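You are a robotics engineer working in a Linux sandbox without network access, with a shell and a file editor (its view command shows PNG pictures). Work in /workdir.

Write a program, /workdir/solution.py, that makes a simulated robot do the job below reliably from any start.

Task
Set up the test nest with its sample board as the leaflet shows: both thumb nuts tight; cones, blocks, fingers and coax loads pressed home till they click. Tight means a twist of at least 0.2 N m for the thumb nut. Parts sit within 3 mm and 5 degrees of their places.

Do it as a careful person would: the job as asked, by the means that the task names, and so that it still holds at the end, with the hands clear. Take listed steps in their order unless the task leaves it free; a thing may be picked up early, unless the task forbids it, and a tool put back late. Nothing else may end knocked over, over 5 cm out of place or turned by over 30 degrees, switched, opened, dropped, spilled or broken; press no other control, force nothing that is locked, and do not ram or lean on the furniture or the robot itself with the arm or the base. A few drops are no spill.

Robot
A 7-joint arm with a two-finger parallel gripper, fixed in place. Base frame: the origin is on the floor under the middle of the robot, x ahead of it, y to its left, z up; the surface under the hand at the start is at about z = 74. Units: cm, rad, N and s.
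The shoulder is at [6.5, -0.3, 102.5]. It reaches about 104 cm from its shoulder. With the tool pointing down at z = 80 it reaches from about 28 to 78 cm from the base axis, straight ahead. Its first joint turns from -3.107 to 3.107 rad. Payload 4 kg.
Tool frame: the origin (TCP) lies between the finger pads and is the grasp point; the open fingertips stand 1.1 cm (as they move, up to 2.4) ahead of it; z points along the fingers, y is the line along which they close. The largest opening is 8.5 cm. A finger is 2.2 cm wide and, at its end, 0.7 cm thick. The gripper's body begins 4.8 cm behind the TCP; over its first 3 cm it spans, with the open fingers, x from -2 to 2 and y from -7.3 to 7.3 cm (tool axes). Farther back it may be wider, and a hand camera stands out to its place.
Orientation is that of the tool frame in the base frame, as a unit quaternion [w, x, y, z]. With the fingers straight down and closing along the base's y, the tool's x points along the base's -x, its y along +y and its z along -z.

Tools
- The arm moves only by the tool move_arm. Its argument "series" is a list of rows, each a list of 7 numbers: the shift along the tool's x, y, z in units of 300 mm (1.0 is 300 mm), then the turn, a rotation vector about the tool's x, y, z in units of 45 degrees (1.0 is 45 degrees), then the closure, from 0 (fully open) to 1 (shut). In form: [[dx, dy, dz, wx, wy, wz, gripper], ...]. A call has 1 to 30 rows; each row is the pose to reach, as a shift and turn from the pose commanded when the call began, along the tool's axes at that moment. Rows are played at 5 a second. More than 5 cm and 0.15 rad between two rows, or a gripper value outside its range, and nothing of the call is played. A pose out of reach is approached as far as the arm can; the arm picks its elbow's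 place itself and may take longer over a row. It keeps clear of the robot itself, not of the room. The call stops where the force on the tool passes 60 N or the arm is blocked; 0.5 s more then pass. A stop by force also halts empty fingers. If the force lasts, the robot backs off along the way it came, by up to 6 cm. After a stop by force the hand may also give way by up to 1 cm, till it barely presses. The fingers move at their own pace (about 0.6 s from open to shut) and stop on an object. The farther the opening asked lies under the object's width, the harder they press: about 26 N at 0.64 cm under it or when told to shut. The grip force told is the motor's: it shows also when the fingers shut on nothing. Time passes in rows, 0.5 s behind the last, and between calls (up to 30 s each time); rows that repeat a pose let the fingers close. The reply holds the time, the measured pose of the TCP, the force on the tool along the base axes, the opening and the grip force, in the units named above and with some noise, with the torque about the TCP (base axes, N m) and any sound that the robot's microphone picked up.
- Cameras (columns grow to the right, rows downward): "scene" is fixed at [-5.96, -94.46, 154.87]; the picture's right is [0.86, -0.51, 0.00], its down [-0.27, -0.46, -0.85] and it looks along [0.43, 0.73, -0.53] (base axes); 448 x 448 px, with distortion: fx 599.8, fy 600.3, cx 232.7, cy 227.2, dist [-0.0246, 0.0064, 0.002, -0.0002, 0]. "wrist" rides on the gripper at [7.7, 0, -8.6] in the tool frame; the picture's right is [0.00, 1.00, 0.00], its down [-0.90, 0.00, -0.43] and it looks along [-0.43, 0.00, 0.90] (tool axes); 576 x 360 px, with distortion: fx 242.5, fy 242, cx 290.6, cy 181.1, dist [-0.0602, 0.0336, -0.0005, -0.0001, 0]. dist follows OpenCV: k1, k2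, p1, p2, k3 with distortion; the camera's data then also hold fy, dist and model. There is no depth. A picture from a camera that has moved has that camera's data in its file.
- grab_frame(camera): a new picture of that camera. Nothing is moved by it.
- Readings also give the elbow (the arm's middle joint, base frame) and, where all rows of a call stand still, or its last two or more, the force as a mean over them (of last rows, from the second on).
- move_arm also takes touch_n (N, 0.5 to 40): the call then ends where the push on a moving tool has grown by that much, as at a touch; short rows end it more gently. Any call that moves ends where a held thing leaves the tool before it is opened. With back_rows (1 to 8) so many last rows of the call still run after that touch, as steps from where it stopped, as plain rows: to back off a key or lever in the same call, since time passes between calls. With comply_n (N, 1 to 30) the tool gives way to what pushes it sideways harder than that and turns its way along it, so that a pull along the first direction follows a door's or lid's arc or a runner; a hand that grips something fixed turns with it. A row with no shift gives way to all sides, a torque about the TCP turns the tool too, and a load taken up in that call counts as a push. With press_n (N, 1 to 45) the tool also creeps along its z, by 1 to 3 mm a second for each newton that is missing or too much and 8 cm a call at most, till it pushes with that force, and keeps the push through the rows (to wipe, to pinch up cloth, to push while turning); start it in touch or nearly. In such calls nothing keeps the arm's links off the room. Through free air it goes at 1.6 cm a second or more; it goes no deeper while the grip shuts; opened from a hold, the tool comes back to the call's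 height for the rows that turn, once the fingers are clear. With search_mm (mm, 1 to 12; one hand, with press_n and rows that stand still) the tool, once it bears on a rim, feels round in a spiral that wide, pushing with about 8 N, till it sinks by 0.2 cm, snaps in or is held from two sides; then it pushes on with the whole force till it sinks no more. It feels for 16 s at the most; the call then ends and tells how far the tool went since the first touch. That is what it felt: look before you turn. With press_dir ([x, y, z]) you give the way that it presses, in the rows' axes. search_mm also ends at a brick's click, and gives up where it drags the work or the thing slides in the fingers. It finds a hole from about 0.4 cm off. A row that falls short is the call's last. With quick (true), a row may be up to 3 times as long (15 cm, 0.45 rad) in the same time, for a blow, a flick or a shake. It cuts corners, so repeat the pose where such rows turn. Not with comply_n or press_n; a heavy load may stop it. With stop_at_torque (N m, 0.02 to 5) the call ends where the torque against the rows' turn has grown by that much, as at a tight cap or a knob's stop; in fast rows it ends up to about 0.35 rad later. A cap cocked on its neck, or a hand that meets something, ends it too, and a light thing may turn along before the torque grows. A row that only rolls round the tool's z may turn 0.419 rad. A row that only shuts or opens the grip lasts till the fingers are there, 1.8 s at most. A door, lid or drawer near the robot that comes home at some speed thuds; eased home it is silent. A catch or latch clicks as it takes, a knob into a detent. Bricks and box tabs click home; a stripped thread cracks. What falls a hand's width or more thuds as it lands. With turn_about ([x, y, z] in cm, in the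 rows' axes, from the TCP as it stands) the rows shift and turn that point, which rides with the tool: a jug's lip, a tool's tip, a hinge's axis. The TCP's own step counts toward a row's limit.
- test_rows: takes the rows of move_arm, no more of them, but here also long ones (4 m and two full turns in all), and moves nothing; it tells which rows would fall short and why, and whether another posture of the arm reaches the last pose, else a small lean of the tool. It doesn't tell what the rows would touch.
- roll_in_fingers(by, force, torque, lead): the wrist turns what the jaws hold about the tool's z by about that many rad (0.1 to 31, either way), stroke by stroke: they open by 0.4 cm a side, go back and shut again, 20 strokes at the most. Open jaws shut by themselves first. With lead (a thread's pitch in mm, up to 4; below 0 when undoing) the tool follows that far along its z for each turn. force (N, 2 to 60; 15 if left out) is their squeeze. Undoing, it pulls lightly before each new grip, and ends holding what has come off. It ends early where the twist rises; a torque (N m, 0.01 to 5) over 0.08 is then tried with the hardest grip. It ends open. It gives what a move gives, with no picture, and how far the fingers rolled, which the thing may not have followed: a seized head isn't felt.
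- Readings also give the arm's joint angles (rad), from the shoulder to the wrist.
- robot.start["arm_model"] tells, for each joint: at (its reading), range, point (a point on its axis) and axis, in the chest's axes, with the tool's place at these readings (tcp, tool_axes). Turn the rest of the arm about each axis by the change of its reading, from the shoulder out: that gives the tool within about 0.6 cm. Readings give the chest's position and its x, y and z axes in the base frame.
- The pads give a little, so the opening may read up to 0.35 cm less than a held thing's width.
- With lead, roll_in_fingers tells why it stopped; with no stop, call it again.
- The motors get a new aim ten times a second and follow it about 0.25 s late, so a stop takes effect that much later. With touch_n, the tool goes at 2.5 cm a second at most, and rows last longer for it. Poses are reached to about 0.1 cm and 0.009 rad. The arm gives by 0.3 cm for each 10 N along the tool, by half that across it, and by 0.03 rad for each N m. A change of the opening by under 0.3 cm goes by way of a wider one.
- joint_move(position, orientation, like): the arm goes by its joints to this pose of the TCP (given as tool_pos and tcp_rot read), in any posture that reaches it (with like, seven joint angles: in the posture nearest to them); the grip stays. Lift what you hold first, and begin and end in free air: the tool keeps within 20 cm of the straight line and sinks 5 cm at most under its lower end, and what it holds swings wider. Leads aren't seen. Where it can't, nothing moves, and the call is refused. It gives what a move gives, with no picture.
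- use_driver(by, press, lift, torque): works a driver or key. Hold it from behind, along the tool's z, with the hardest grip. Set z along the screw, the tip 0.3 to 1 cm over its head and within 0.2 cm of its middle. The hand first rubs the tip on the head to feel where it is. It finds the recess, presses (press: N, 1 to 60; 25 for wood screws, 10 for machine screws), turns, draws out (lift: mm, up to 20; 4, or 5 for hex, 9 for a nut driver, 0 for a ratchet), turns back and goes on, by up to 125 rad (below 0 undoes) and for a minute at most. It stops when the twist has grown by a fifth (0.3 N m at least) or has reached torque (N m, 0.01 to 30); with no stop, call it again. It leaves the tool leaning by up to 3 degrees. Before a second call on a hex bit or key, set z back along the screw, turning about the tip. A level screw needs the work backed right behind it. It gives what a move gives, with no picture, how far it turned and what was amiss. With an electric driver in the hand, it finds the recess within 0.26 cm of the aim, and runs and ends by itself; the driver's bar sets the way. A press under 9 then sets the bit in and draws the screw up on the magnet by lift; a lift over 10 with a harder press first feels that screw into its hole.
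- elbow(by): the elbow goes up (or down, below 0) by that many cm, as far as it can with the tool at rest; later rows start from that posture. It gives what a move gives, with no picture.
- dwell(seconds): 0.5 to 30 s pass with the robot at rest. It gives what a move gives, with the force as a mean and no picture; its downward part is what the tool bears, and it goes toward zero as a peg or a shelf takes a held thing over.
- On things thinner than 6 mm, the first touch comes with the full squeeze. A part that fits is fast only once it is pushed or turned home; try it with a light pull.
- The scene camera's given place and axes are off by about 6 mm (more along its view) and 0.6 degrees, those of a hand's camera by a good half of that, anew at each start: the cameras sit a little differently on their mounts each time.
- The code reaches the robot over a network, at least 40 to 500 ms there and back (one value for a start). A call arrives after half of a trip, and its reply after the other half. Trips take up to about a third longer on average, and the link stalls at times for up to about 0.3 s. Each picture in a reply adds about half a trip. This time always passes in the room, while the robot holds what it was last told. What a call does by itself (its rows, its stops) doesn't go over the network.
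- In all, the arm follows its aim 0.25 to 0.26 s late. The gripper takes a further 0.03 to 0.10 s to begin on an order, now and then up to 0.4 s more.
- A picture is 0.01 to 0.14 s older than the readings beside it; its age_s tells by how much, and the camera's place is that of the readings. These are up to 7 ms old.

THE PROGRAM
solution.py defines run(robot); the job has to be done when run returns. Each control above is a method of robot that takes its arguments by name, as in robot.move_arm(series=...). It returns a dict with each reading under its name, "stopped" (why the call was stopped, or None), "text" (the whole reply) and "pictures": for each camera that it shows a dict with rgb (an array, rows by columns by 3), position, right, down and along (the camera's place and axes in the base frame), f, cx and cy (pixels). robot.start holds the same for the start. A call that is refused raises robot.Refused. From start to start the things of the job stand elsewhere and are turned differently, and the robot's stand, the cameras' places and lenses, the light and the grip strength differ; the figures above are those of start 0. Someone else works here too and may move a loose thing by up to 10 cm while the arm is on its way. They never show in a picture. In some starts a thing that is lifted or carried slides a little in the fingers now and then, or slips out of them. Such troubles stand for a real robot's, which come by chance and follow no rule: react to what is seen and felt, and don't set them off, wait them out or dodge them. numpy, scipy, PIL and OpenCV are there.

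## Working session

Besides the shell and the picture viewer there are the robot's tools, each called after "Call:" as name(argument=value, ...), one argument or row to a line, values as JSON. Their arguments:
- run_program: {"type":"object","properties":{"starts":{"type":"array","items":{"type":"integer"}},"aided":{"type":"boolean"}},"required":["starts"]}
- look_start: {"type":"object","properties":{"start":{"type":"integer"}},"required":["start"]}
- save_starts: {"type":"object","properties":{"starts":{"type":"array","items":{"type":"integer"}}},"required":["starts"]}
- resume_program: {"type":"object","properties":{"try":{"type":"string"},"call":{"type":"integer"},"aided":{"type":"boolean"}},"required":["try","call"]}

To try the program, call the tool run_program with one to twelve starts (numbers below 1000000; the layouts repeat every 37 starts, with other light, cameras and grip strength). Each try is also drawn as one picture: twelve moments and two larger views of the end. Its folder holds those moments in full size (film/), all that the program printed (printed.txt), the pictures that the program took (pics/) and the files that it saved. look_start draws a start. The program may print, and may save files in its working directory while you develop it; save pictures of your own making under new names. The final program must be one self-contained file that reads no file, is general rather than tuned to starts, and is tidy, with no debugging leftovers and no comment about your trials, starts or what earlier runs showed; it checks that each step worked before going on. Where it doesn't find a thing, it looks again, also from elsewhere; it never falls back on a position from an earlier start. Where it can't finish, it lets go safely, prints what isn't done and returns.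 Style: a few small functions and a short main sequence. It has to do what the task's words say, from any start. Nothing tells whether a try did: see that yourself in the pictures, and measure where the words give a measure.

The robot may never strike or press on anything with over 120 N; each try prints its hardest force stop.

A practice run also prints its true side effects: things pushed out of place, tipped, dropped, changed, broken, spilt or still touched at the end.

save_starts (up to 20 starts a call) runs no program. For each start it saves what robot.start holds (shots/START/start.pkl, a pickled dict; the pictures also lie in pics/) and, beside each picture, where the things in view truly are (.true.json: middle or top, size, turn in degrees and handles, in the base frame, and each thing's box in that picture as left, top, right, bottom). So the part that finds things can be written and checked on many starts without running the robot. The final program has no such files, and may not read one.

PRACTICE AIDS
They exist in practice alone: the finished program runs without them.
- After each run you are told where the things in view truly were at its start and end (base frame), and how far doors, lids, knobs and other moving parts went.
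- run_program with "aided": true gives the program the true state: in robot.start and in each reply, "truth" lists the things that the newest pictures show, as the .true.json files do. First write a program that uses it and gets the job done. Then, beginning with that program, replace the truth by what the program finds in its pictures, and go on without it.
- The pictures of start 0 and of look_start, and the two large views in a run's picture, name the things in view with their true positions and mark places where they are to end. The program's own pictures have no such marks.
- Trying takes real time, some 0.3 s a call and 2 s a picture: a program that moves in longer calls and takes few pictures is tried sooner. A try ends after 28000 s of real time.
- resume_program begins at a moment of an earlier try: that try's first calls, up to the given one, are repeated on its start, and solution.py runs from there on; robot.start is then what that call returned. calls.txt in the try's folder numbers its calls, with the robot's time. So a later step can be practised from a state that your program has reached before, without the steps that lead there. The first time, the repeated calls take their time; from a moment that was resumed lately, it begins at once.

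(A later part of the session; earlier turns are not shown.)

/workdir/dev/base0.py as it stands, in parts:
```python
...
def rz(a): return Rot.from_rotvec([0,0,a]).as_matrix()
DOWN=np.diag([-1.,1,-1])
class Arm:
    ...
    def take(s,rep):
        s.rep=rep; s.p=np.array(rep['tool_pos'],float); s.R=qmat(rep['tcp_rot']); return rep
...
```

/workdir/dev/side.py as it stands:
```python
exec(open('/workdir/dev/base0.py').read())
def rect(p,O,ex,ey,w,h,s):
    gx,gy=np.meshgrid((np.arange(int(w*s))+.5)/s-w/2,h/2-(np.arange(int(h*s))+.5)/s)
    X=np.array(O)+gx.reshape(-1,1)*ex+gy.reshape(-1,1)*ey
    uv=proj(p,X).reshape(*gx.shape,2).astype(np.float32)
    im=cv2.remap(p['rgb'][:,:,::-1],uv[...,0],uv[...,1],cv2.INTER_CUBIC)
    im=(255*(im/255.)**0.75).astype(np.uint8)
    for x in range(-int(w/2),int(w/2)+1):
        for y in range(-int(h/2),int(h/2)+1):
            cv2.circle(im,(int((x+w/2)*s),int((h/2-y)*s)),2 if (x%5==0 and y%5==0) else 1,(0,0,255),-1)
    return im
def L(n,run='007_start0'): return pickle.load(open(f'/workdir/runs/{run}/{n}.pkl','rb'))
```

View /workdir/v/a.png

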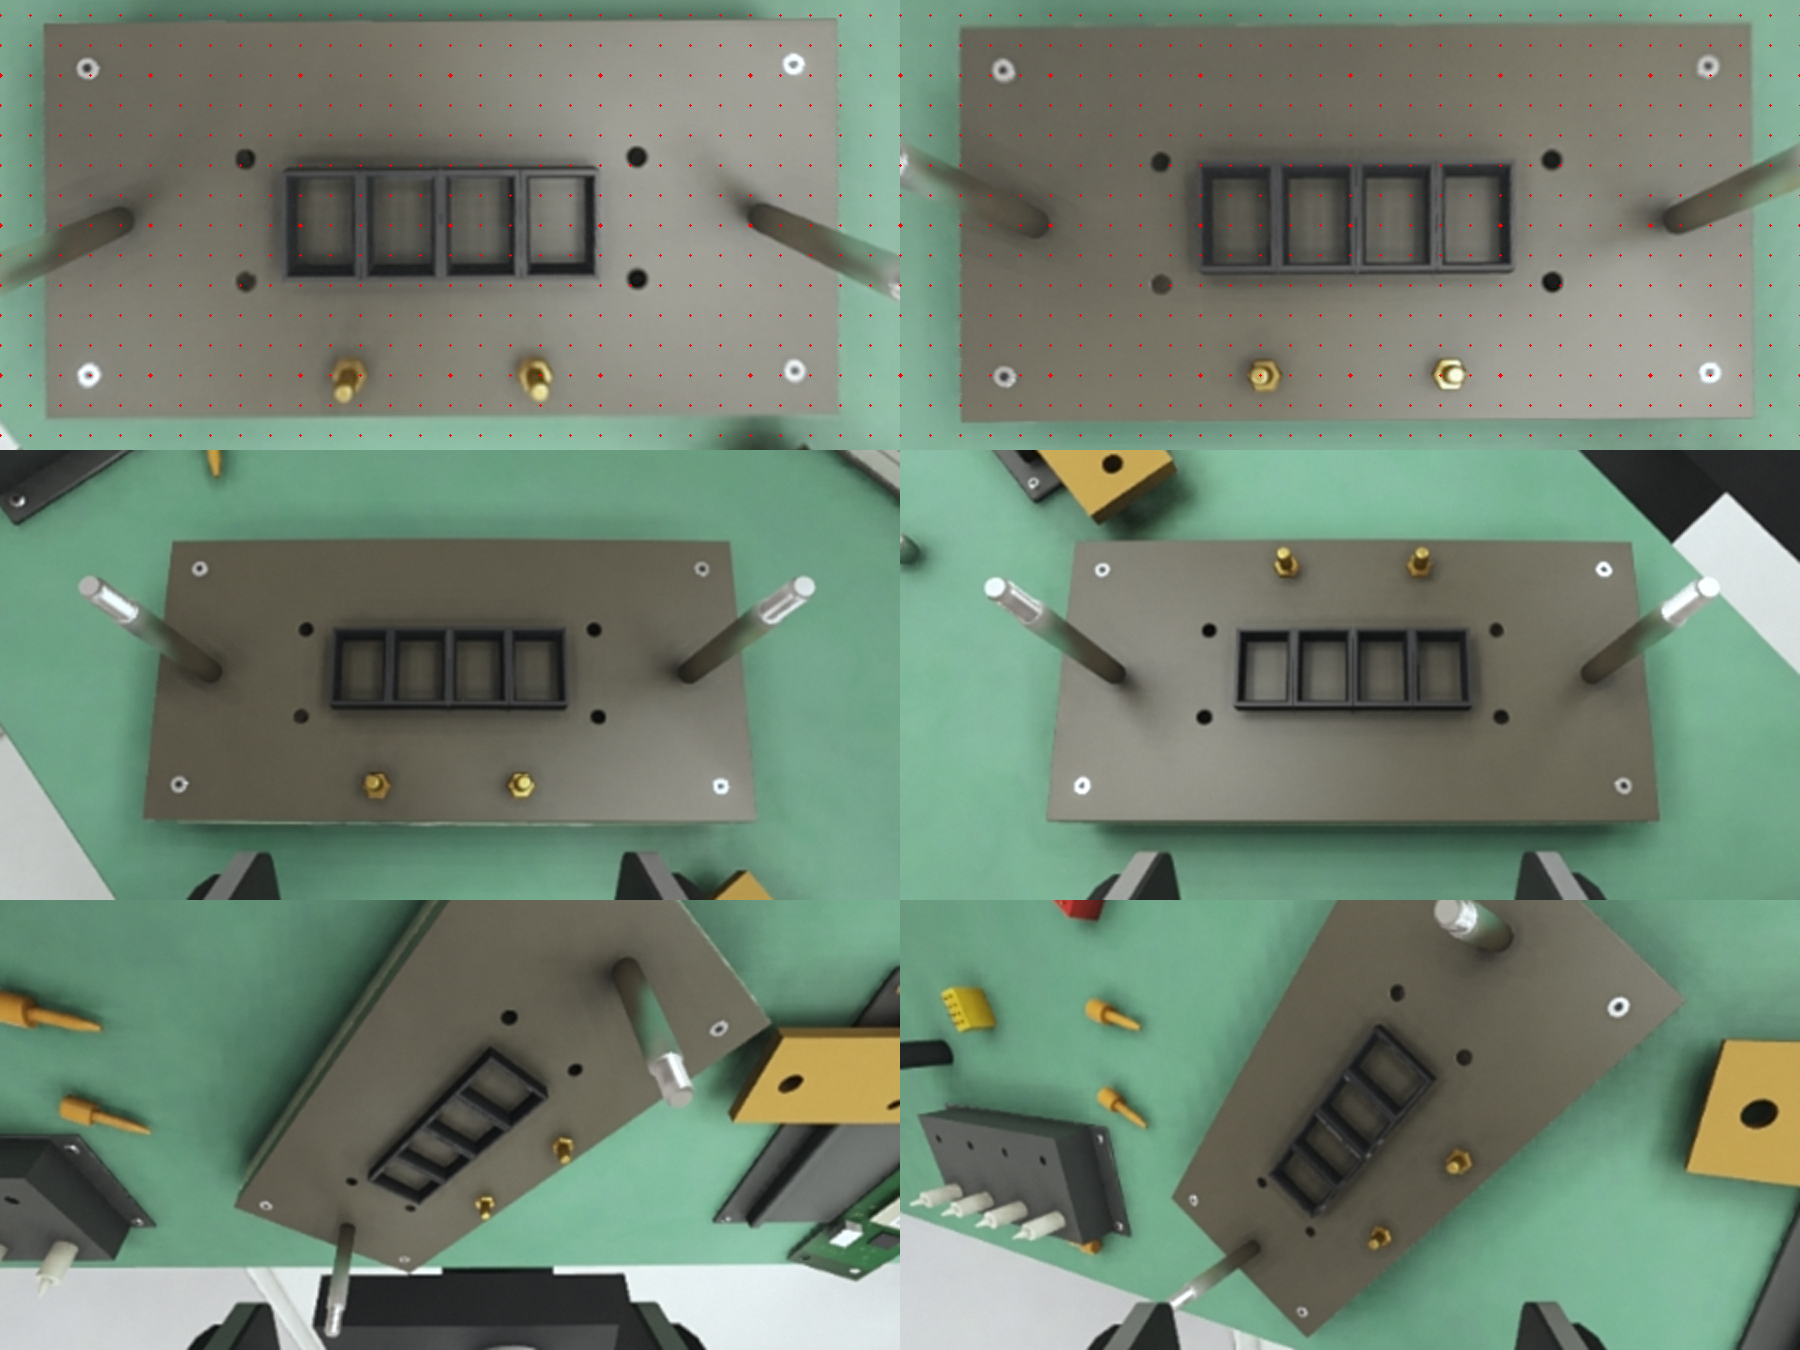

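```bash
cd /workdir; cat dev/base0.py > solution.py; cat >> solution.py <<'EOF'
def run(robot):
    a=Arm(robot); T=time.time(); print('start',T)
    np.set_printoptions(precision=3,suppress=True,linewidth=200)
    C=[a.p.copy(),a.R.copy()]
    def mv(p,R,n,hold=0,g=0,**kw):
        d=C[1].T@(np.array(p,float)-C[0]); w=Rot.from_matrix(C[1].T@R).as_rotvec()
        rows=[list(d*k/n/30)+list(w*k/n/(np.pi/4))+[g] for k in range(1,n+1)]; rows+=[rows[-1]]*hold
        t=time.time(); t0=a.rep['time']
        r=a.take(robot.move_arm(series=[[float(x) for x in q] for q in rows],**kw)); C[0]=np.array(p,float); C[1]=R
        print('mv',n,hold,kw,a.p-C[0],Rot.from_matrix(a.R@R.T).as_rotvec(),round(r['time']-t0,2),round(time.time()-t,2),r['stopped'],r['wrist_force'],r['joint angles'])
    def dw():
        t=time.time(); r=a.take(robot.dwell(seconds=0.5)); print('   dw',a.p-C[0],Rot.from_matrix(a.R@C[1].T).as_rotvec(),r['wrist_force'],round(time.time()-t,2))
    mv([45,10,105],DOWN@rz(0.5),8)
    mv([45,10,105],DOWN@rz(2.9),6)
    for k in range(6): dw()
    R=C[1]
    for k in range(4): mv([45,10,104-k],R,2)
    dw();dw()
    for k in range(4): mv([45+.1*k,10,101],R,1,hold=2)
    mv([45,-25,101],R,3,hold=1,quick=True); dw(); dw()
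    mv([45,25,101],R,5,hold=0,quick=True); dw(); dw()
    mv([45,-25,101],R,11); dw(); dw()
    mv([45,0,101],R@rz(1.7),4,quick=True); dw()
    mv([45,0,101],R@rz(-0.6),2,quick=True); dw()
    print('end',time.time(),time.time()-T)
EOF
```

```text
(no output)
```

Call:
run_program(
  starts=[0,1,2,3],
  aided=true,
)

```text
start 0: the program crashed; ended at 40 s after 30 calls; force stops 0; side effects: none; picture: runs/008_start0/film.png
truly, at the start (base frame, cm): test nest base middle [47.3, 6.5, 79.3], turned -39.0 degrees; sample board middle [37.1, -24.6, 76.0], turned 176.0 degrees; spacer sleeve middle [59.3, 53.8, 76.5], turned -93.0 degrees; spacer sleeve middle [49.1, 48.9, 76.5], turned 164.0 degrees; press plate middle [49.5, -20.5, 76.0], turned -90.0 degrees; guide cone middle [37.0, 48.0, 78.8], turned -90.0 degrees; guide cone middle [37.0, 43.0, 78.8], turned -90.0 degrees; guide cone middle [37.0, 38.0, 78.8], turned -90.0 degrees; guide cone middle [37.0, 33.0, 78.8], turned -90.0 degrees; probe block middle [52.7, 40.9, 75.3], turned 103.0 degrees; probe block middle [59.5, 25.4, 75.3], turned -132.0 degrees; probe block middle [65.9, 19.0, 75.3], turned 112.0 degrees; probe block middle [68.3, 41.1, 75.3], turned 45.0 degrees; thumb nut middle [72.8, -16.6, 74.7], turned -163.0 degrees; thumb nut middle [60.4, -37.3, 74.7], turned 145.0 degrees; push finger middle [32.9, 35.6, 74.7], turned -177.0 degrees
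truly, at the end (base frame, cm): test nest base middle [47.3, 6.5, 79.3], turned -39.0 degrees; sample board middle [37.1, -24.6, 76.0], turned 176.0 degrees; spacer sleeve middle [59.3, 53.8, 76.5], turned -93.0 degrees; spacer sleeve middle [49.1, 48.9, 76.5], turned 164.0 degrees; press plate middle [49.5, -20.5, 76.0], turned -90.0 degrees; guide cone middle [37.0, 48.0, 78.8], turned -90.0 degrees; guide cone middle [37.0, 43.0, 78.8], turned -90.0 degrees; guide cone middle [37.0, 38.0, 78.8], turned -90.0 degrees; guide cone middle [37.0, 33.0, 78.8], turned -90.0 degrees; probe block middle [52.7, 40.9, 75.3], turned 103.0 degrees; probe block middle [59.5, 25.4, 75.3], turned -132.0 degrees; probe block middle [65.9, 19.0, 75.3], turned 112.0 degrees; probe block middle [68.3, 41.1, 75.3], turned 45.0 degrees; thumb nut middle [72.8, -16.6, 74.7], turned -163.0 degrees; thumb nut middle [60.4, -37.3, 74.7], turned 145.0 degrees; push finger middle [32.9, 35.6, 74.7], turned -177.0 degrees
] [-0.2, -0.6, 0.4] 0.83
mv 1 2 {} [-0.09  0.02  0.03] [-0.002 -0.002 -0.001] 1.2 1.45 None [0.1, -0.7, -0.7] [1.185, 0.606, 1.52, 1.705, -0.613, 1.429, 0.661]
mv 1 2 {} [-0.05  0.05  0.04] [-0.002 -0.002 -0.001] 1.1 1.03 None [-0.3, 0.7, 0.1] [1.18, 0.607, 1.517, 1.7, -0.614, 1.431, 0.661]
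mv 1 2 {} [-0.03  0.02  0.03] [-0.002 -0.002 -0.001] 1.2 0.97 None [0.5, 0.1, 0.3] [1.176, 0.609, 1.515, 1.698, -0.614, 1.431, 0.661]
mv 1 2 {} [-0.13  0.02  0.03] [-0.002 -0.002 -0.001] 1.1 0.97 None [0.8, -0.9, 0.6] [1.176, 0.607, 1.515, 1.698, -0.614, 1.431, 0.661]
mv 3 1 {'quick': True} [ 0.4  -0.48  0.11] [ 0.    -0.002 -0.001] 1.9 1.69 None [-0.2, -1.1, 0.2] [0.134, 0.639, 1.255, 1.48, -0.607, 1.459, 1.368]
   dw [ 0.41 -0.45  0.12] [-0.002 -0.002 -0.001] [-0.2, 0.7, -0.1] 1.52
   dw [ 0.41 -0.45  0.12] [-0.002 -0.002 -0.001] [-0.9, -0.5, 0.1] 0.87
mv 5 0 {'quick': True} [ 0.9  -0.39  0.23] [-0.002 -0.002 -0.001] 2.6 2.25 None [0.2, -0.2, 0.9] [1.311, 0.749, 1.459, 1.48, -0.742, 1.56, 0.358]
   dw [ 0.89 -0.39  0.23] [-0.002 -0.002 -0.001] [-0.6, -0.5, 0.2] 0.93
   dw [ 0.89 -0.39  0.22] [-0.002 -0.002 -0.001] [-0.1, 0.7, -1.0] 1.49
mv 11 0 {} [-0.04  0.37  0.09] [-0.002 -0.002 -0.001] 3.6 2.99 None [-0.3, -0.5, 0.4] [0.164, 0.618, 1.26, 1.51, -0.592, 1.44, 1.358]
   dw [-0.04  0.37  0.07] [-0.002 -0.002 -0.001] [0.2, 0.2, 0.4] 0.87
   dw [-0.04  0.37  0.07] [-0.002 -0.002 -0.001] [0.8, 0.3, 0.2] 1.41
mv 4 0 {'quick': True} [ 0.17 -0.11 -0.08] [-0.002  0.004 -0.002] 3.1 2.64 None [-1.2, 0.2, -0.2] [0.895, 0.951, 1.93, 1.733, -0.885, 1.761, -0.436]
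   dw [ 0.16 -0.11 -0.06] [-0.002  0.004  0.001] [-0.2, -0.5, 0.5] 0.92
Traceback (most recent call last):
  File "solution.py", line 91, in run
    mv([45,0,101],R@rz(-0.6),2,quick=True); dw()
    ~~^^^^^^^^^^^^^^^^^^^^^^^^^^^^^^^^^^^^
  File "solution.py", line 76, in mv
    r=a.take(robot.move_arm(series=[[float(x) for x in q] for q in rows],**kw)); C[0]=np.array(p,float); C[1]=R
             ~~~~~~~~~~~~~~^^^^^^^^^^^^^^^^^^^^^^^^^^^^^^^^^^^^^^^^^^^^^^^^^^^
Refused: row 1 steps farther than a row can; nothing moved

start 1: the program crashed; ended at 45 s after 30 calls; force stops 0; side effects: none; picture: runs/008_start1/film.png
truly, at the start (base frame, cm): test nest base middle [54.5, -1.9, 79.3], turned 133.0 degrees; sample board middle [47.2, -39.8, 75.7], turned -110.0 degrees; spacer sleeve middle [64.9, 19.9, 76.5], turned -100.0 degrees; spacer sleeve middle [61.5, 44.1, 76.5], turned -78.0 degrees; press plate middle [59.5, -30.5, 76.0], turned -90.0 degrees; guide cone middle [47.0, 38.0, 78.8], turned -90.0 degrees; guide cone middle [47.0, 33.0, 78.8], turned -90.0 degrees; guide cone middle [47.0, 28.0, 78.8], turned -90.0 degrees; guide cone middle [47.0, 23.0, 78.8], turned -90.0 degrees; probe block middle [42.4, 44.5, 75.3], turned 108.0 degrees; probe block middle [75.3, 32.7, 75.3], turned 23.0 degrees; probe block middle [73.2, 14.6, 75.3], turned 43.0 degrees; probe block middle [63.5, 28.7, 75.3], turned 86.0 degrees; thumb nut middle [46.9, -19.3, 74.7], turned 2.0 degrees; thumb nut middle [72.5, -7.7, 74.7], turned 16.0 degrees; push finger middle [49.0, 15.5, 74.7], turned 49.0 degrees
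truly, at the end (base frame, cm): test nest base middle [54.5, -1.9, 79.3], turned 133.0 degrees; sample board middle [47.2, -39.8, 75.7], turned -110.0 degrees; spacer sleeve middle [64.9, 19.9, 76.5], turned -100.0 degrees; spacer sleeve middle [61.5, 44.1, 76.5], turned -78.0 degrees; press plate middle [59.5, -30.5, 76.0], turned -90.0 degrees; guide cone middle [47.0, 38.0, 78.8], turned -90.0 degrees; guide cone middle [47.0, 33.0, 78.8], turned -90.0 degrees; guide cone middle [47.0, 28.0, 78.8], turned -90.0 degrees; guide cone middle [47.0, 23.0, 78.8], turned -90.0 degrees; probe block middle [42.4, 44.5, 75.3], turned 108.0 degrees; probe block middle [75.3, 32.7, 75.3], turned 23.0 degrees; probe block middle [73.2, 14.6, 75.3], turned 43.0 degrees; thumb nut middle [46.9, -19.3, 74.7], turned 2.0 degrees; thumb nut middle [72.5, -7.7, 74.7], turned 16.0 degrees; push finger middle [55.1, 23.5, 74.7], turned 159.0 degrees; push finger middle [49.0, 15.5, 74.7], turned 49.0 degrees
0.003] [-1.1, 0.9, -0.5] 1.42
mv 1 2 {} [-0.04 -0.05 -0.01] [ 0.     0.    -0.003] 1.3 1.09 None [0.9, -0.9, 0.6] [1.169, 0.562, 1.454, 1.703, -0.567, 1.396, 0.611]
mv 1 2 {} [-0.07  0.02 -0.03] [-0.002 -0.    -0.003] 1.4 1.05 None [-0.7, -0.1, 0.0] [1.168, 0.564, 1.452, 1.702, -0.569, 1.398, 0.611]
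mv 1 2 {} [-0.02  0.   -0.02] [-0.002 -0.    -0.003] 1.3 1.1 None [-0.5, 0.3, -0.5] [1.161, 0.567, 1.449, 1.696, -0.571, 1.398, 0.611]
mv 1 2 {} [-0.12  0.   -0.01] [ 0.     0.    -0.003] 1.4 1.6 None [0.3, 0.3, 0.1] [1.161, 0.567, 1.449, 1.696, -0.571, 1.398, 0.611]
mv 3 1 {'quick': True} [-0.67  0.29 -0.55] [ 0.     0.    -0.003] 2.1 1.81 None [0.5, 0.1, 0.0] [0.152, 0.597, 1.22, 1.538, -0.564, 1.405, 1.344]
   dw [-0.66  0.29 -0.55] [-0.002 -0.    -0.003] [0.5, -0.1, 0.1] 0.95
   dw [-0.66  0.29 -0.56] [-0.002 -0.    -0.003] [0.6, 0.0, 0.2] 1.02
mv 5 0 {'quick': True} [-0.19  0.2   0.06] [-0.012 -0.001 -0.007] 2.1 2.38 None [0.5, 0.6, 0.2] [1.339, 0.705, 1.4, 1.497, -0.682, 1.515, 0.29]
   dw [-0.14  0.11  0.06] [ 0.     0.    -0.005] [-0.1, 0.3, -0.1] 1.01
   dw [-0.14  0.11  0.05] [-0.002 -0.    -0.005] [0.9, 0.0, 0.7] 1.09
mv 11 0 {} [-0.39 -0.15 -0.06] [-0.002 -0.    -0.003] 3.8 3.1 None [-0.4, 1.2, 0.5] [0.138, 0.6, 1.216, 1.511, -0.564, 1.422, 1.344]
   dw [-0.39 -0.15 -0.07] [-0.002 -0.    -0.003] [-0.4, -0.3, 0.3] 1.74
   dw [-0.39 -0.15 -0.07] [-0.002 -0.    -0.003] [0.4, -0.6, -0.5] 1.01
mv 4 0 {'quick': True} [-0.05  0.3  -0.3 ] [-0.008 -0.     0.001] 2.6 2.4 None [0.4, 0.7, -0.5] [0.927, 0.929, 1.911, 1.749, -0.867, 1.721, -0.464]
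   dw [-0.06  0.18 -0.3 ] [ 0.001 -0.001  0.001] [0.5, 0.1, -0.5] 1.59
Traceback (most recent call last):
  File "solution.py", line 91, in run
    mv([45,0,101],R@rz(-0.6),2,quick=True); dw()
    ~~^^^^^^^^^^^^^^^^^^^^^^^^^^^^^^^^^^^^
  File "solution.py", line 76, in mv
    r=a.take(robot.move_arm(series=[[float(x) for x in q] for q in rows],**kw)); C[0]=np.array(p,float); C[1]=R
             ~~~~~~~~~~~~~~^^^^^^^^^^^^^^^^^^^^^^^^^^^^^^^^^^^^^^^^^^^^^^^^^^^
Refused: row 1 steps farther than a row can; nothing moved

start 2: the program crashed; ended at 33 s after 30 calls; force stops 0; side effects: none; picture: runs/008_start2/film.png
truly, at the start (base frame, cm): test nest base middle [56.9, 8.8, 79.3], turned 87.0 degrees; sample board middle [70.5, -25.4, 74.6], turned 178.0 degrees; spacer sleeve middle [54.9, 34.1, 76.5], turned 34.0 degrees; spacer sleeve middle [46.5, 17.3, 76.5], turned 159.0 degrees; press plate middle [54.5, -25.5, 76.0], turned -90.0 degrees; guide cone middle [42.0, 43.0, 78.8], turned -90.0 degrees; guide cone middle [42.0, 38.0, 78.8], turned -90.0 degrees; guide cone middle [42.0, 33.0, 78.8], turned -90.0 degrees; guide cone middle [42.0, 28.0, 78.8], turned -90.0 degrees; probe block middle [54.8, 28.1, 75.3], turned -99.0 degrees; probe block middle [37.6, 49.0, 75.3], turned -39.0 degrees; probe block middle [36.2, 31.4, 75.3], turned -51.0 degrees; probe block middle [68.6, 26.5, 75.3], turned 63.0 degrees; thumb nut middle [65.2, -15.9, 74.7], turned -83.0 degrees; thumb nut middle [69.7, -3.8, 74.7], turned -96.0 degrees; push finger middle [45.1, 25.3, 76.6], turned 24.0 degrees
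truly, at the end (base frame, cm): test nest base middle [56.9, 8.8, 79.3], turned 87.0 degrees; sample board middle [70.5, -25.4, 74.6], turned 178.0 degrees; spacer sleeve middle [54.9, 34.1, 76.5], turned 34.0 degrees; spacer sleeve middle [46.5, 17.3, 76.5], turned 159.0 degrees; press plate middle [54.5, -25.5, 76.0], turned -90.0 degrees; guide cone middle [42.0, 43.0, 78.8], turned -90.0 degrees; guide cone middle [42.0, 38.0, 78.8], turned -90.0 degrees; guide cone middle [42.0, 33.0, 78.8], turned -90.0 degrees; guide cone middle [42.0, 28.0, 78.8], turned -90.0 degrees; probe block middle [54.8, 28.1, 75.3], turned -99.0 degrees; probe block middle [37.6, 49.0, 75.3], turned -39.0 degrees; probe block middle [36.2, 31.4, 75.3], turned -51.0 degrees; probe block middle [68.6, 26.5, 75.3], turned 63.0 degrees; thumb nut middle [65.2, -15.9, 74.7], turned -83.0 degrees; thumb nut middle [69.7, -3.8, 74.7], turned -96.0 degrees; push finger middle [45.1, 25.3, 76.6], turned 24.0 degrees
1 2 {} [-0.09 -0.09 -0.18] [-0.002 -0.003  2.111] 1.2 1.07 None [0.2, -0.6, -0.2] [1.066, 1.098, 2.063, 1.71, -0.997, 1.932, -3.06]
mv 1 2 {} [-0.25  0.01 -0.16] [-0.002 -0.003  2.111] 1.1 1.58 None [0.6, -0.4, 0.6] [1.068, 1.098, 2.063, 1.71, -0.997, 1.932, -3.06]
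mv 1 2 {} [-0.39  0.08 -0.06] [-0.002 -0.003  2.111] 1.2 1.04 None [-0.2, -0.6, 1.1] [1.07, 1.096, 2.065, 1.709, -0.997, 1.934, -3.063]
mv 1 2 {} [-0.53  0.19 -0.06] [-0.002 -0.003  2.111] 1.1 1.01 None [0.4, -0.4, -0.5] [1.073, 1.096, 2.066, 1.709, -0.997, 1.936, -3.065]
mv 3 1 {'quick': True} [ 1.65 36.14 -0.18] [-0.002 -0.003  2.111] 1.2 1.13 None [0.5, -0.3, -0.4] [1.009, 1.187, 2.129, 1.646, -1.093, 2.051, -3.063]
   dw [ 1.65 36.15 -0.16] [-0.002 -0.003  2.111] [-0.1, -0.1, -0.7] 0.91
   dw [ 1.65 36.15 -0.17] [-0.002 -0.003  2.111] [0.4, 0.4, -0.1] 1.52
mv 5 0 {'quick': True} [-19.46 -26.35  -0.15] [-0.002 -0.005  2.112] 1.5 1.56 None [-0.3, -0.1, -0.4] [1.168, 0.88, 2.445, 2.203, -0.524, 1.674, -2.503]
   dw [-19.43 -26.36  -0.14] [-0.002 -0.005  2.111] [0.0, -0.2, -0.5] 0.97
   dw [-19.43 -26.36  -0.14] [-0.002 -0.005  2.111] [-0.8, -1.5, 0.3] 0.95
mv 11 0 {} [ 1.25 36.55  0.04] [-0.002 -0.     2.116] 1.8 1.87 None [0.6, -0.2, -0.5] [1.026, 1.183, 2.135, 1.651, -1.082, 2.051, -3.063]
   dw [ 1.25 36.56  0.08] [-0.005 -0.003  2.119] [-0.2, -0.6, -0.5] 1.54
   dw [ 1.25 36.56  0.07] [-0.005 -0.003  2.119] [0.2, 0.1, -0.7] 0.91
mv 4 0 {'quick': True} [ 0.84 11.23 -0.04] [ 0.006 -0.002 -2.482] 0.8 0.78 None [-1.0, -0.5, -0.1] [1.028, 1.182, 2.142, 1.669, -1.073, 2.046, -3.063]
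   dw [ 0.83 11.24 -0.02] [ 0.006 -0.002 -2.482] [0.4, 0.5, 0.1] 1.0
Traceback (most recent call last):
  File "solution.py", line 91, in run
    mv([45,0,101],R@rz(-0.6),2,quick=True); dw()
    ~~^^^^^^^^^^^^^^^^^^^^^^^^^^^^^^^^^^^^
  File "solution.py", line 76, in mv
    r=a.take(robot.move_arm(series=[[float(x) for x in q] for q in rows],**kw)); C[0]=np.array(p,float); C[1]=R
             ~~~~~~~~~~~~~~^^^^^^^^^^^^^^^^^^^^^^^^^^^^^^^^^^^^^^^^^^^^^^^^^^^
Refused: row 1 steps farther than a row can; nothing moved

start 3: the program crashed; ended at 34 s after 30 calls; force stops 0; side effects: none; picture: runs/008_start3/film.png
truly, at the start (base frame, cm): test nest base middle [50.1, 1.8, 79.3], turned -4.0 degrees; sample board middle [40.1, -35.9, 75.6], turned -102.0 degrees; spacer sleeve middle [67.4, 40.0, 76.5], turned 119.0 degrees; spacer sleeve middle [49.8, 41.6, 76.5], turned 137.0 degrees; press plate middle [49.5, -25.5, 76.0], turned -90.0 degrees; guide cone middle [37.0, 43.0, 78.8], turned -90.0 degrees; guide cone middle [37.0, 38.0, 78.8], turned -90.0 degrees; guide cone middle [37.0, 33.0, 78.8], turned -90.0 degrees; guide cone middle [37.0, 28.0, 78.8], turned -90.0 degrees; probe block middle [61.5, 39.4, 75.3], turned -122.0 degrees; probe block middle [59.8, 29.4, 75.3], turned -62.0 degrees; probe block middle [48.4, 20.1, 75.3], turned 170.0 degrees; probe block middle [58.8, 47.5, 75.3], turned 162.0 degrees; thumb nut middle [63.7, -23.9, 74.7], turned -92.0 degrees; thumb nut middle [74.9, -32.6, 74.7], turned -176.0 degrees; push finger middle [46.6, 13.3, 74.7], turned -173.0 degrees
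truly, at the end (base frame, cm): test nest base middle [50.1, 1.8, 79.3], turned -4.0 degrees; sample board middle [40.1, -35.9, 75.6], turned -102.0 degrees; spacer sleeve middle [67.4, 40.0, 76.5], turned 119.0 degrees; spacer sleeve middle [49.8, 41.6, 76.5], turned 137.0 degrees; press plate middle [49.5, -25.5, 76.0], turned -90.0 degrees; guide cone middle [37.0, 43.0, 78.8], turned -90.0 degrees; guide cone middle [37.0, 38.0, 78.8], turned -90.0 degrees; guide cone middle [37.0, 33.0, 78.8], turned -90.0 degrees; guide cone middle [37.0, 28.0, 78.8], turned -90.0 degrees; probe block middle [61.5, 39.4, 75.3], turned -122.0 degrees; probe block middle [59.8, 29.4, 75.3], turned -62.0 degrees; probe block middle [48.4, 20.1, 75.3], turned 170.0 degrees; thumb nut middle [63.7, -23.9, 74.7], turned -92.0 degrees; thumb nut middle [74.9, -32.6, 74.7], turned -176.0 degrees; push finger middle [46.6, 13.3, 74.7], turned -173.0 degrees; push finger middle [30.7, 16.7, 74.7], turned -62.0 degrees
0.2, -1.0] 0.87
mv 1 2 {} [-0.08 -0.12 -0.08] [-0.     0.002  2.11 ] 1.2 1.57 None [1.0, 0.3, 0.6] [1.063, 1.1, 2.065, 1.703, -0.997, 1.937, -3.061]
mv 1 2 {} [-0.19  0.03 -0.06] [-0.     0.002  2.11 ] 1.1 0.9 None [-0.1, -0.5, 0.3] [1.066, 1.1, 2.066, 1.703, -0.997, 1.939, -3.063]
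mv 1 2 {} [-0.37  0.07 -0.08] [-0.     0.002  2.11 ] 1.2 1.03 None [-0.9, 0.6, 0.0] [1.068, 1.1, 2.066, 1.705, -0.997, 1.939, -3.063]
mv 1 2 {} [-0.5   0.22  0.03] [-0.     0.002  2.11 ] 1.2 0.99 None [0.3, 0.6, 0.0] [1.072, 1.1, 2.068, 1.703, -0.995, 1.941, -3.067]
mv 3 1 {'quick': True} [ 1.74 36.21 -0.03] [ 0.    -0.002  2.119] 1.2 1.08 None [-0.2, -0.3, -0.3] [1.009, 1.183, 2.129, 1.639, -1.093, 2.053, -3.061]
   dw [ 1.74 36.21 -0.01] [-0.002 -0.     2.119] [0.0, 0.1, 0.2] 1.42
   dw [ 1.74 36.21 -0.02] [-0.002 -0.     2.119] [0.1, 0.8, 0.4] 0.88
mv 5 0 {'quick': True} [-22.54 -28.45  -0.72] [-0.004 -0.01   2.118] 1.5 1.53 None [0.1, 0.7, -0.7] [1.265, 0.754, 2.506, 2.267, -0.428, 1.531, -2.52]
   dw [-22.53 -28.46  -0.72] [ 0.    -0.002  2.119] [0.2, -0.1, -0.6] 0.9
   dw [-22.53 -28.46  -0.72] [ 0.    -0.002  2.119] [-0.1, 0.1, -0.6] 0.92
mv 11 0 {} [ 1.81 36.37 -0.3 ] [-0.005 -0.003  2.114] 2.1 2.58 None [0.1, 0.2, 0.0] [1.012, 1.192, 2.131, 1.644, -1.1, 2.051, -3.067]
   dw [ 1.79 36.35 -0.25] [-0.006 -0.008  2.114] [-0.2, 0.1, 0.8] 0.92
   dw [ 1.79 36.35 -0.26] [-0.006 -0.008  2.114] [-0.3, 0.6, -0.1] 0.97
mv 4 0 {'quick': True} [ 1.42 11.08 -0.25] [ 0.011  0.001 -2.478] 0.7 0.8 None [-0.7, 0.3, -0.5] [1.014, 1.189, 2.136, 1.662, -1.091, 2.046, -3.058]
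   dw [ 1.43 11.09 -0.25] [ 0.011  0.001 -2.478] [-1.3, 0.1, 0.4] 0.91
Traceback (most recent call last):
  File "solution.py", line 91, in run
    mv([45,0,101],R@rz(-0.6),2,quick=True); dw()
    ~~^^^^^^^^^^^^^^^^^^^^^^^^^^^^^^^^^^^^
  File "solution.py", line 76, in mv
    r=a.take(robot.move_arm(series=[[float(x) for x in q] for q in rows],**kw)); C[0]=np.array(p,float); C[1]=R
             ~~~~~~~~~~~~~~^^^^^^^^^^^^^^^^^^^^^^^^^^^^^^^^^^^^^^^^^^^^^^^^^^^
Refused: row 1 steps farther than a row can; nothing moved
```

```bash
cd /workdir; grep -h ^start runs/008_start*/printed.txt; sed -n 2,16p runs/008_start0/printed.txt | cut -c1-150; sed -n 2,14p runs/008_start1/printed.txt | cut -c1-150
```

```text
start 1797881755.3343325
start 1797881755.145128
start 1797881755.1349401
start 1797881754.7711678
mv 8 0 {} [-0.02  0.18 -0.11] [-0.001  0.002  0.001] 2.3 2.07 None [-0.5, 0.5, -0.5] [0.56, 0.239, 0.396, 1.588, -0.094, 1.335, 2.491]
mv 6 0 {} [-0.07  0.    0.03] [-0.002 -0.004 -0.005] 2.5 2.49 None [0.6, 1.1, -0.5] [1.201, 0.578, 1.569, 1.611, -0.578, 1.532, 0.627]
   dw [-0.07  0.01  0.02] [-0.002 -0.002 -0.001] [0.1, 0.2, -0.4] 1.02
   dw [-0.07  0.01  0.02] [-0.002 -0.002 -0.001] [-0.2, -1.2, -0.4] 1.53
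   dw [-0.07  0.01  0.02] [-0.002 -0.002 -0.001] [0.5, -0.1, -1.3] 0.91
   dw [-0.07  0.01  0.02] [-0.002 -0.002 -0.001] [0.4, -0.5, 0.8] 0.96
   dw [-0.07  0.01  0.02] [-0.002 -0.002 -0.001] [-0.5, 0.3, -0.6] 0.9
   dw [-0.07  0.01  0.02] [-0.002 -0.002 -0.001] [0.2, -0.4, 0.2] 0.92
mv 2 0 {} [0.02 0.03 0.01] [-0.002 -0.002 -0.001] 1.0 1.54 None [0.4, -0.1, -0.9] [1.196, 0.585, 1.555, 1.634, -0.586, 1.508, 0.637]
mv 2 0 {} [-0.11 -0.06  0.07] [ 0.    -0.002 -0.001] 0.9 0.97 None [0.0, -0.9, -0.7] [1.194, 0.588, 1.546, 1.66, -0.592, 1.482, 0.646]
mv 2 0 {} [-0.09 -0.05 -0.02] [-0.002 -0.002 -0.003] 0.9 0.93 None [-0.3, 0.2, 1.2] [1.189, 0.599, 1.532, 1.684, -0.602, 1.456, 0.654]
mv 2 0 {} [-0.09  0.01  0.02] [-0.002 -0.002 -0.001] 1.0 0.88 None [0.4, 0.4, 0.5] [1.183, 0.606, 1.518, 1.705, -0.613, 1.429, 0.661]
   dw [-0.09  0.02  0.04] [-0.002 -0.002 -0.001] [-0.1, -1.3, 0.7] 0.84
   dw [-0.09  0.02  0.03] [-0.002 -0.002 -0.001] [-0.2, -0.6, 0.4] 0.83
mv 1 2 {} [-0.09  0.02  0.03] [-0.002 -0.002 -0.001] 1.2 1.45 None [0.1, -0.7, -0.7] [1.185, 0.606, 1.52, 1.705, -0.613, 1.429, 0.661]
mv 8 0 {} [-0.17 -0.14 -0.17] [ 0.001 -0.002 -0.003] 2.3 1.98 None [-0.8, 0.2, -0.9] [0.283, 0.227, 0.047, 1.592, -0.01, 1.319, 2.405]
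mv 6 0 {} [-0.03  0.02  0.11] [-0.002 -0.    -0.009] 2.7 2.55 None [0.5, -0.3, 0.2] [1.189, 0.524, 1.491, 1.606, -0.524, 1.499, 0.562]
   dw [-0.04  0.02  0.1 ] [ 0.     0.    -0.003] [-0.2, -0.2, 0.8] 1.12
   dw [-0.04  0.02  0.09] [-0.002 -0.    -0.003] [-0.4, 0.0, -0.2] 1.7
   dw [-0.04  0.02  0.09] [-0.002 -0.    -0.003] [0.7, 0.0, -0.8] 1.11
   dw [-0.04  0.02  0.09] [-0.002 -0.    -0.003] [1.0, -0.2, -0.9] 1.07
   dw [-0.04  0.02  0.09] [-0.002 -0.    -0.003] [0.6, 0.0, -0.4] 1.05
   dw [-0.04  0.02  0.09] [-0.002 -0.    -0.003] [-0.5, 0.4, 0.1] 0.97
mv 2 0 {} [-0.03 -0.06  0.07] [-0.002 -0.    -0.003] 1.2 1.58 None [-0.2, -1.0, 0.3] [1.182, 0.531, 1.477, 1.632, -0.529, 1.471, 0.576]
mv 2 0 {} [ 0.01 -0.14  0.04] [-0.     0.002 -0.003] 1.1 1.04 None [-0.5, -0.4, 0.0] [1.175, 0.538, 1.463, 1.655, -0.538, 1.445, 0.585]
mv 2 0 {} [-0.07 -0.04 -0.08] [-0.     0.002 -0.003] 1.1 0.97 None [0.1, -1.0, 0.6] [1.173, 0.546, 1.452, 1.682, -0.548, 1.414, 0.593]
mv 2 0 {} [-0.04 -0.03 -0.03] [-0.002  0.002 -0.003] 1.2 0.99 None [0.5, 0.7, -0.5] [1.169, 0.564, 1.454, 1.703, -0.567, 1.396, 0.611]
   dw [-0.04 -0.05  0.  ] [ 0.     0.    -0.003] [-1.1, 0.7, -0.2] 0.96
```

```bash
cd /workdir; python3 - <<'EOF'
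exec(open('/workdir/dev/side.py').read())
out=[]
for n,c in [('HO',[37,38,79]),('SL',[49.1,48.9,76.5]),('BL',[59.5,25.4,75.3]),('FI',[52.2,25,74.7]),('NU',[60.4,-37.3,74.7]),('LO',[60.6,-14.1,75.2])]:
    col=[]
    for k in (1,3,4):
        p=L(f'{n}{k}'); d=np.array(c)-p['position']; d/=np.linalg.norm(d)
        ex=np.cross(d,[0,0,1]); ex/=np.linalg.norm(ex); ey=np.cross(ex,d)
        col.append(rect(p,c,ex,ey,5.5,6.5,58))
        if k==3: print(n,np.degrees(np.arccos(-d[2])))
    out.append(np.vstack(col))
cv2.imwrite('v/a.png',np.hstack(out))
EOF
```

```text
HO 50.07343241057238
SL 45.71353361715816
BL 46.11867126775138
FI 45.57560998735544
NU 46.17017981725304
LO 46.96129961090589
```

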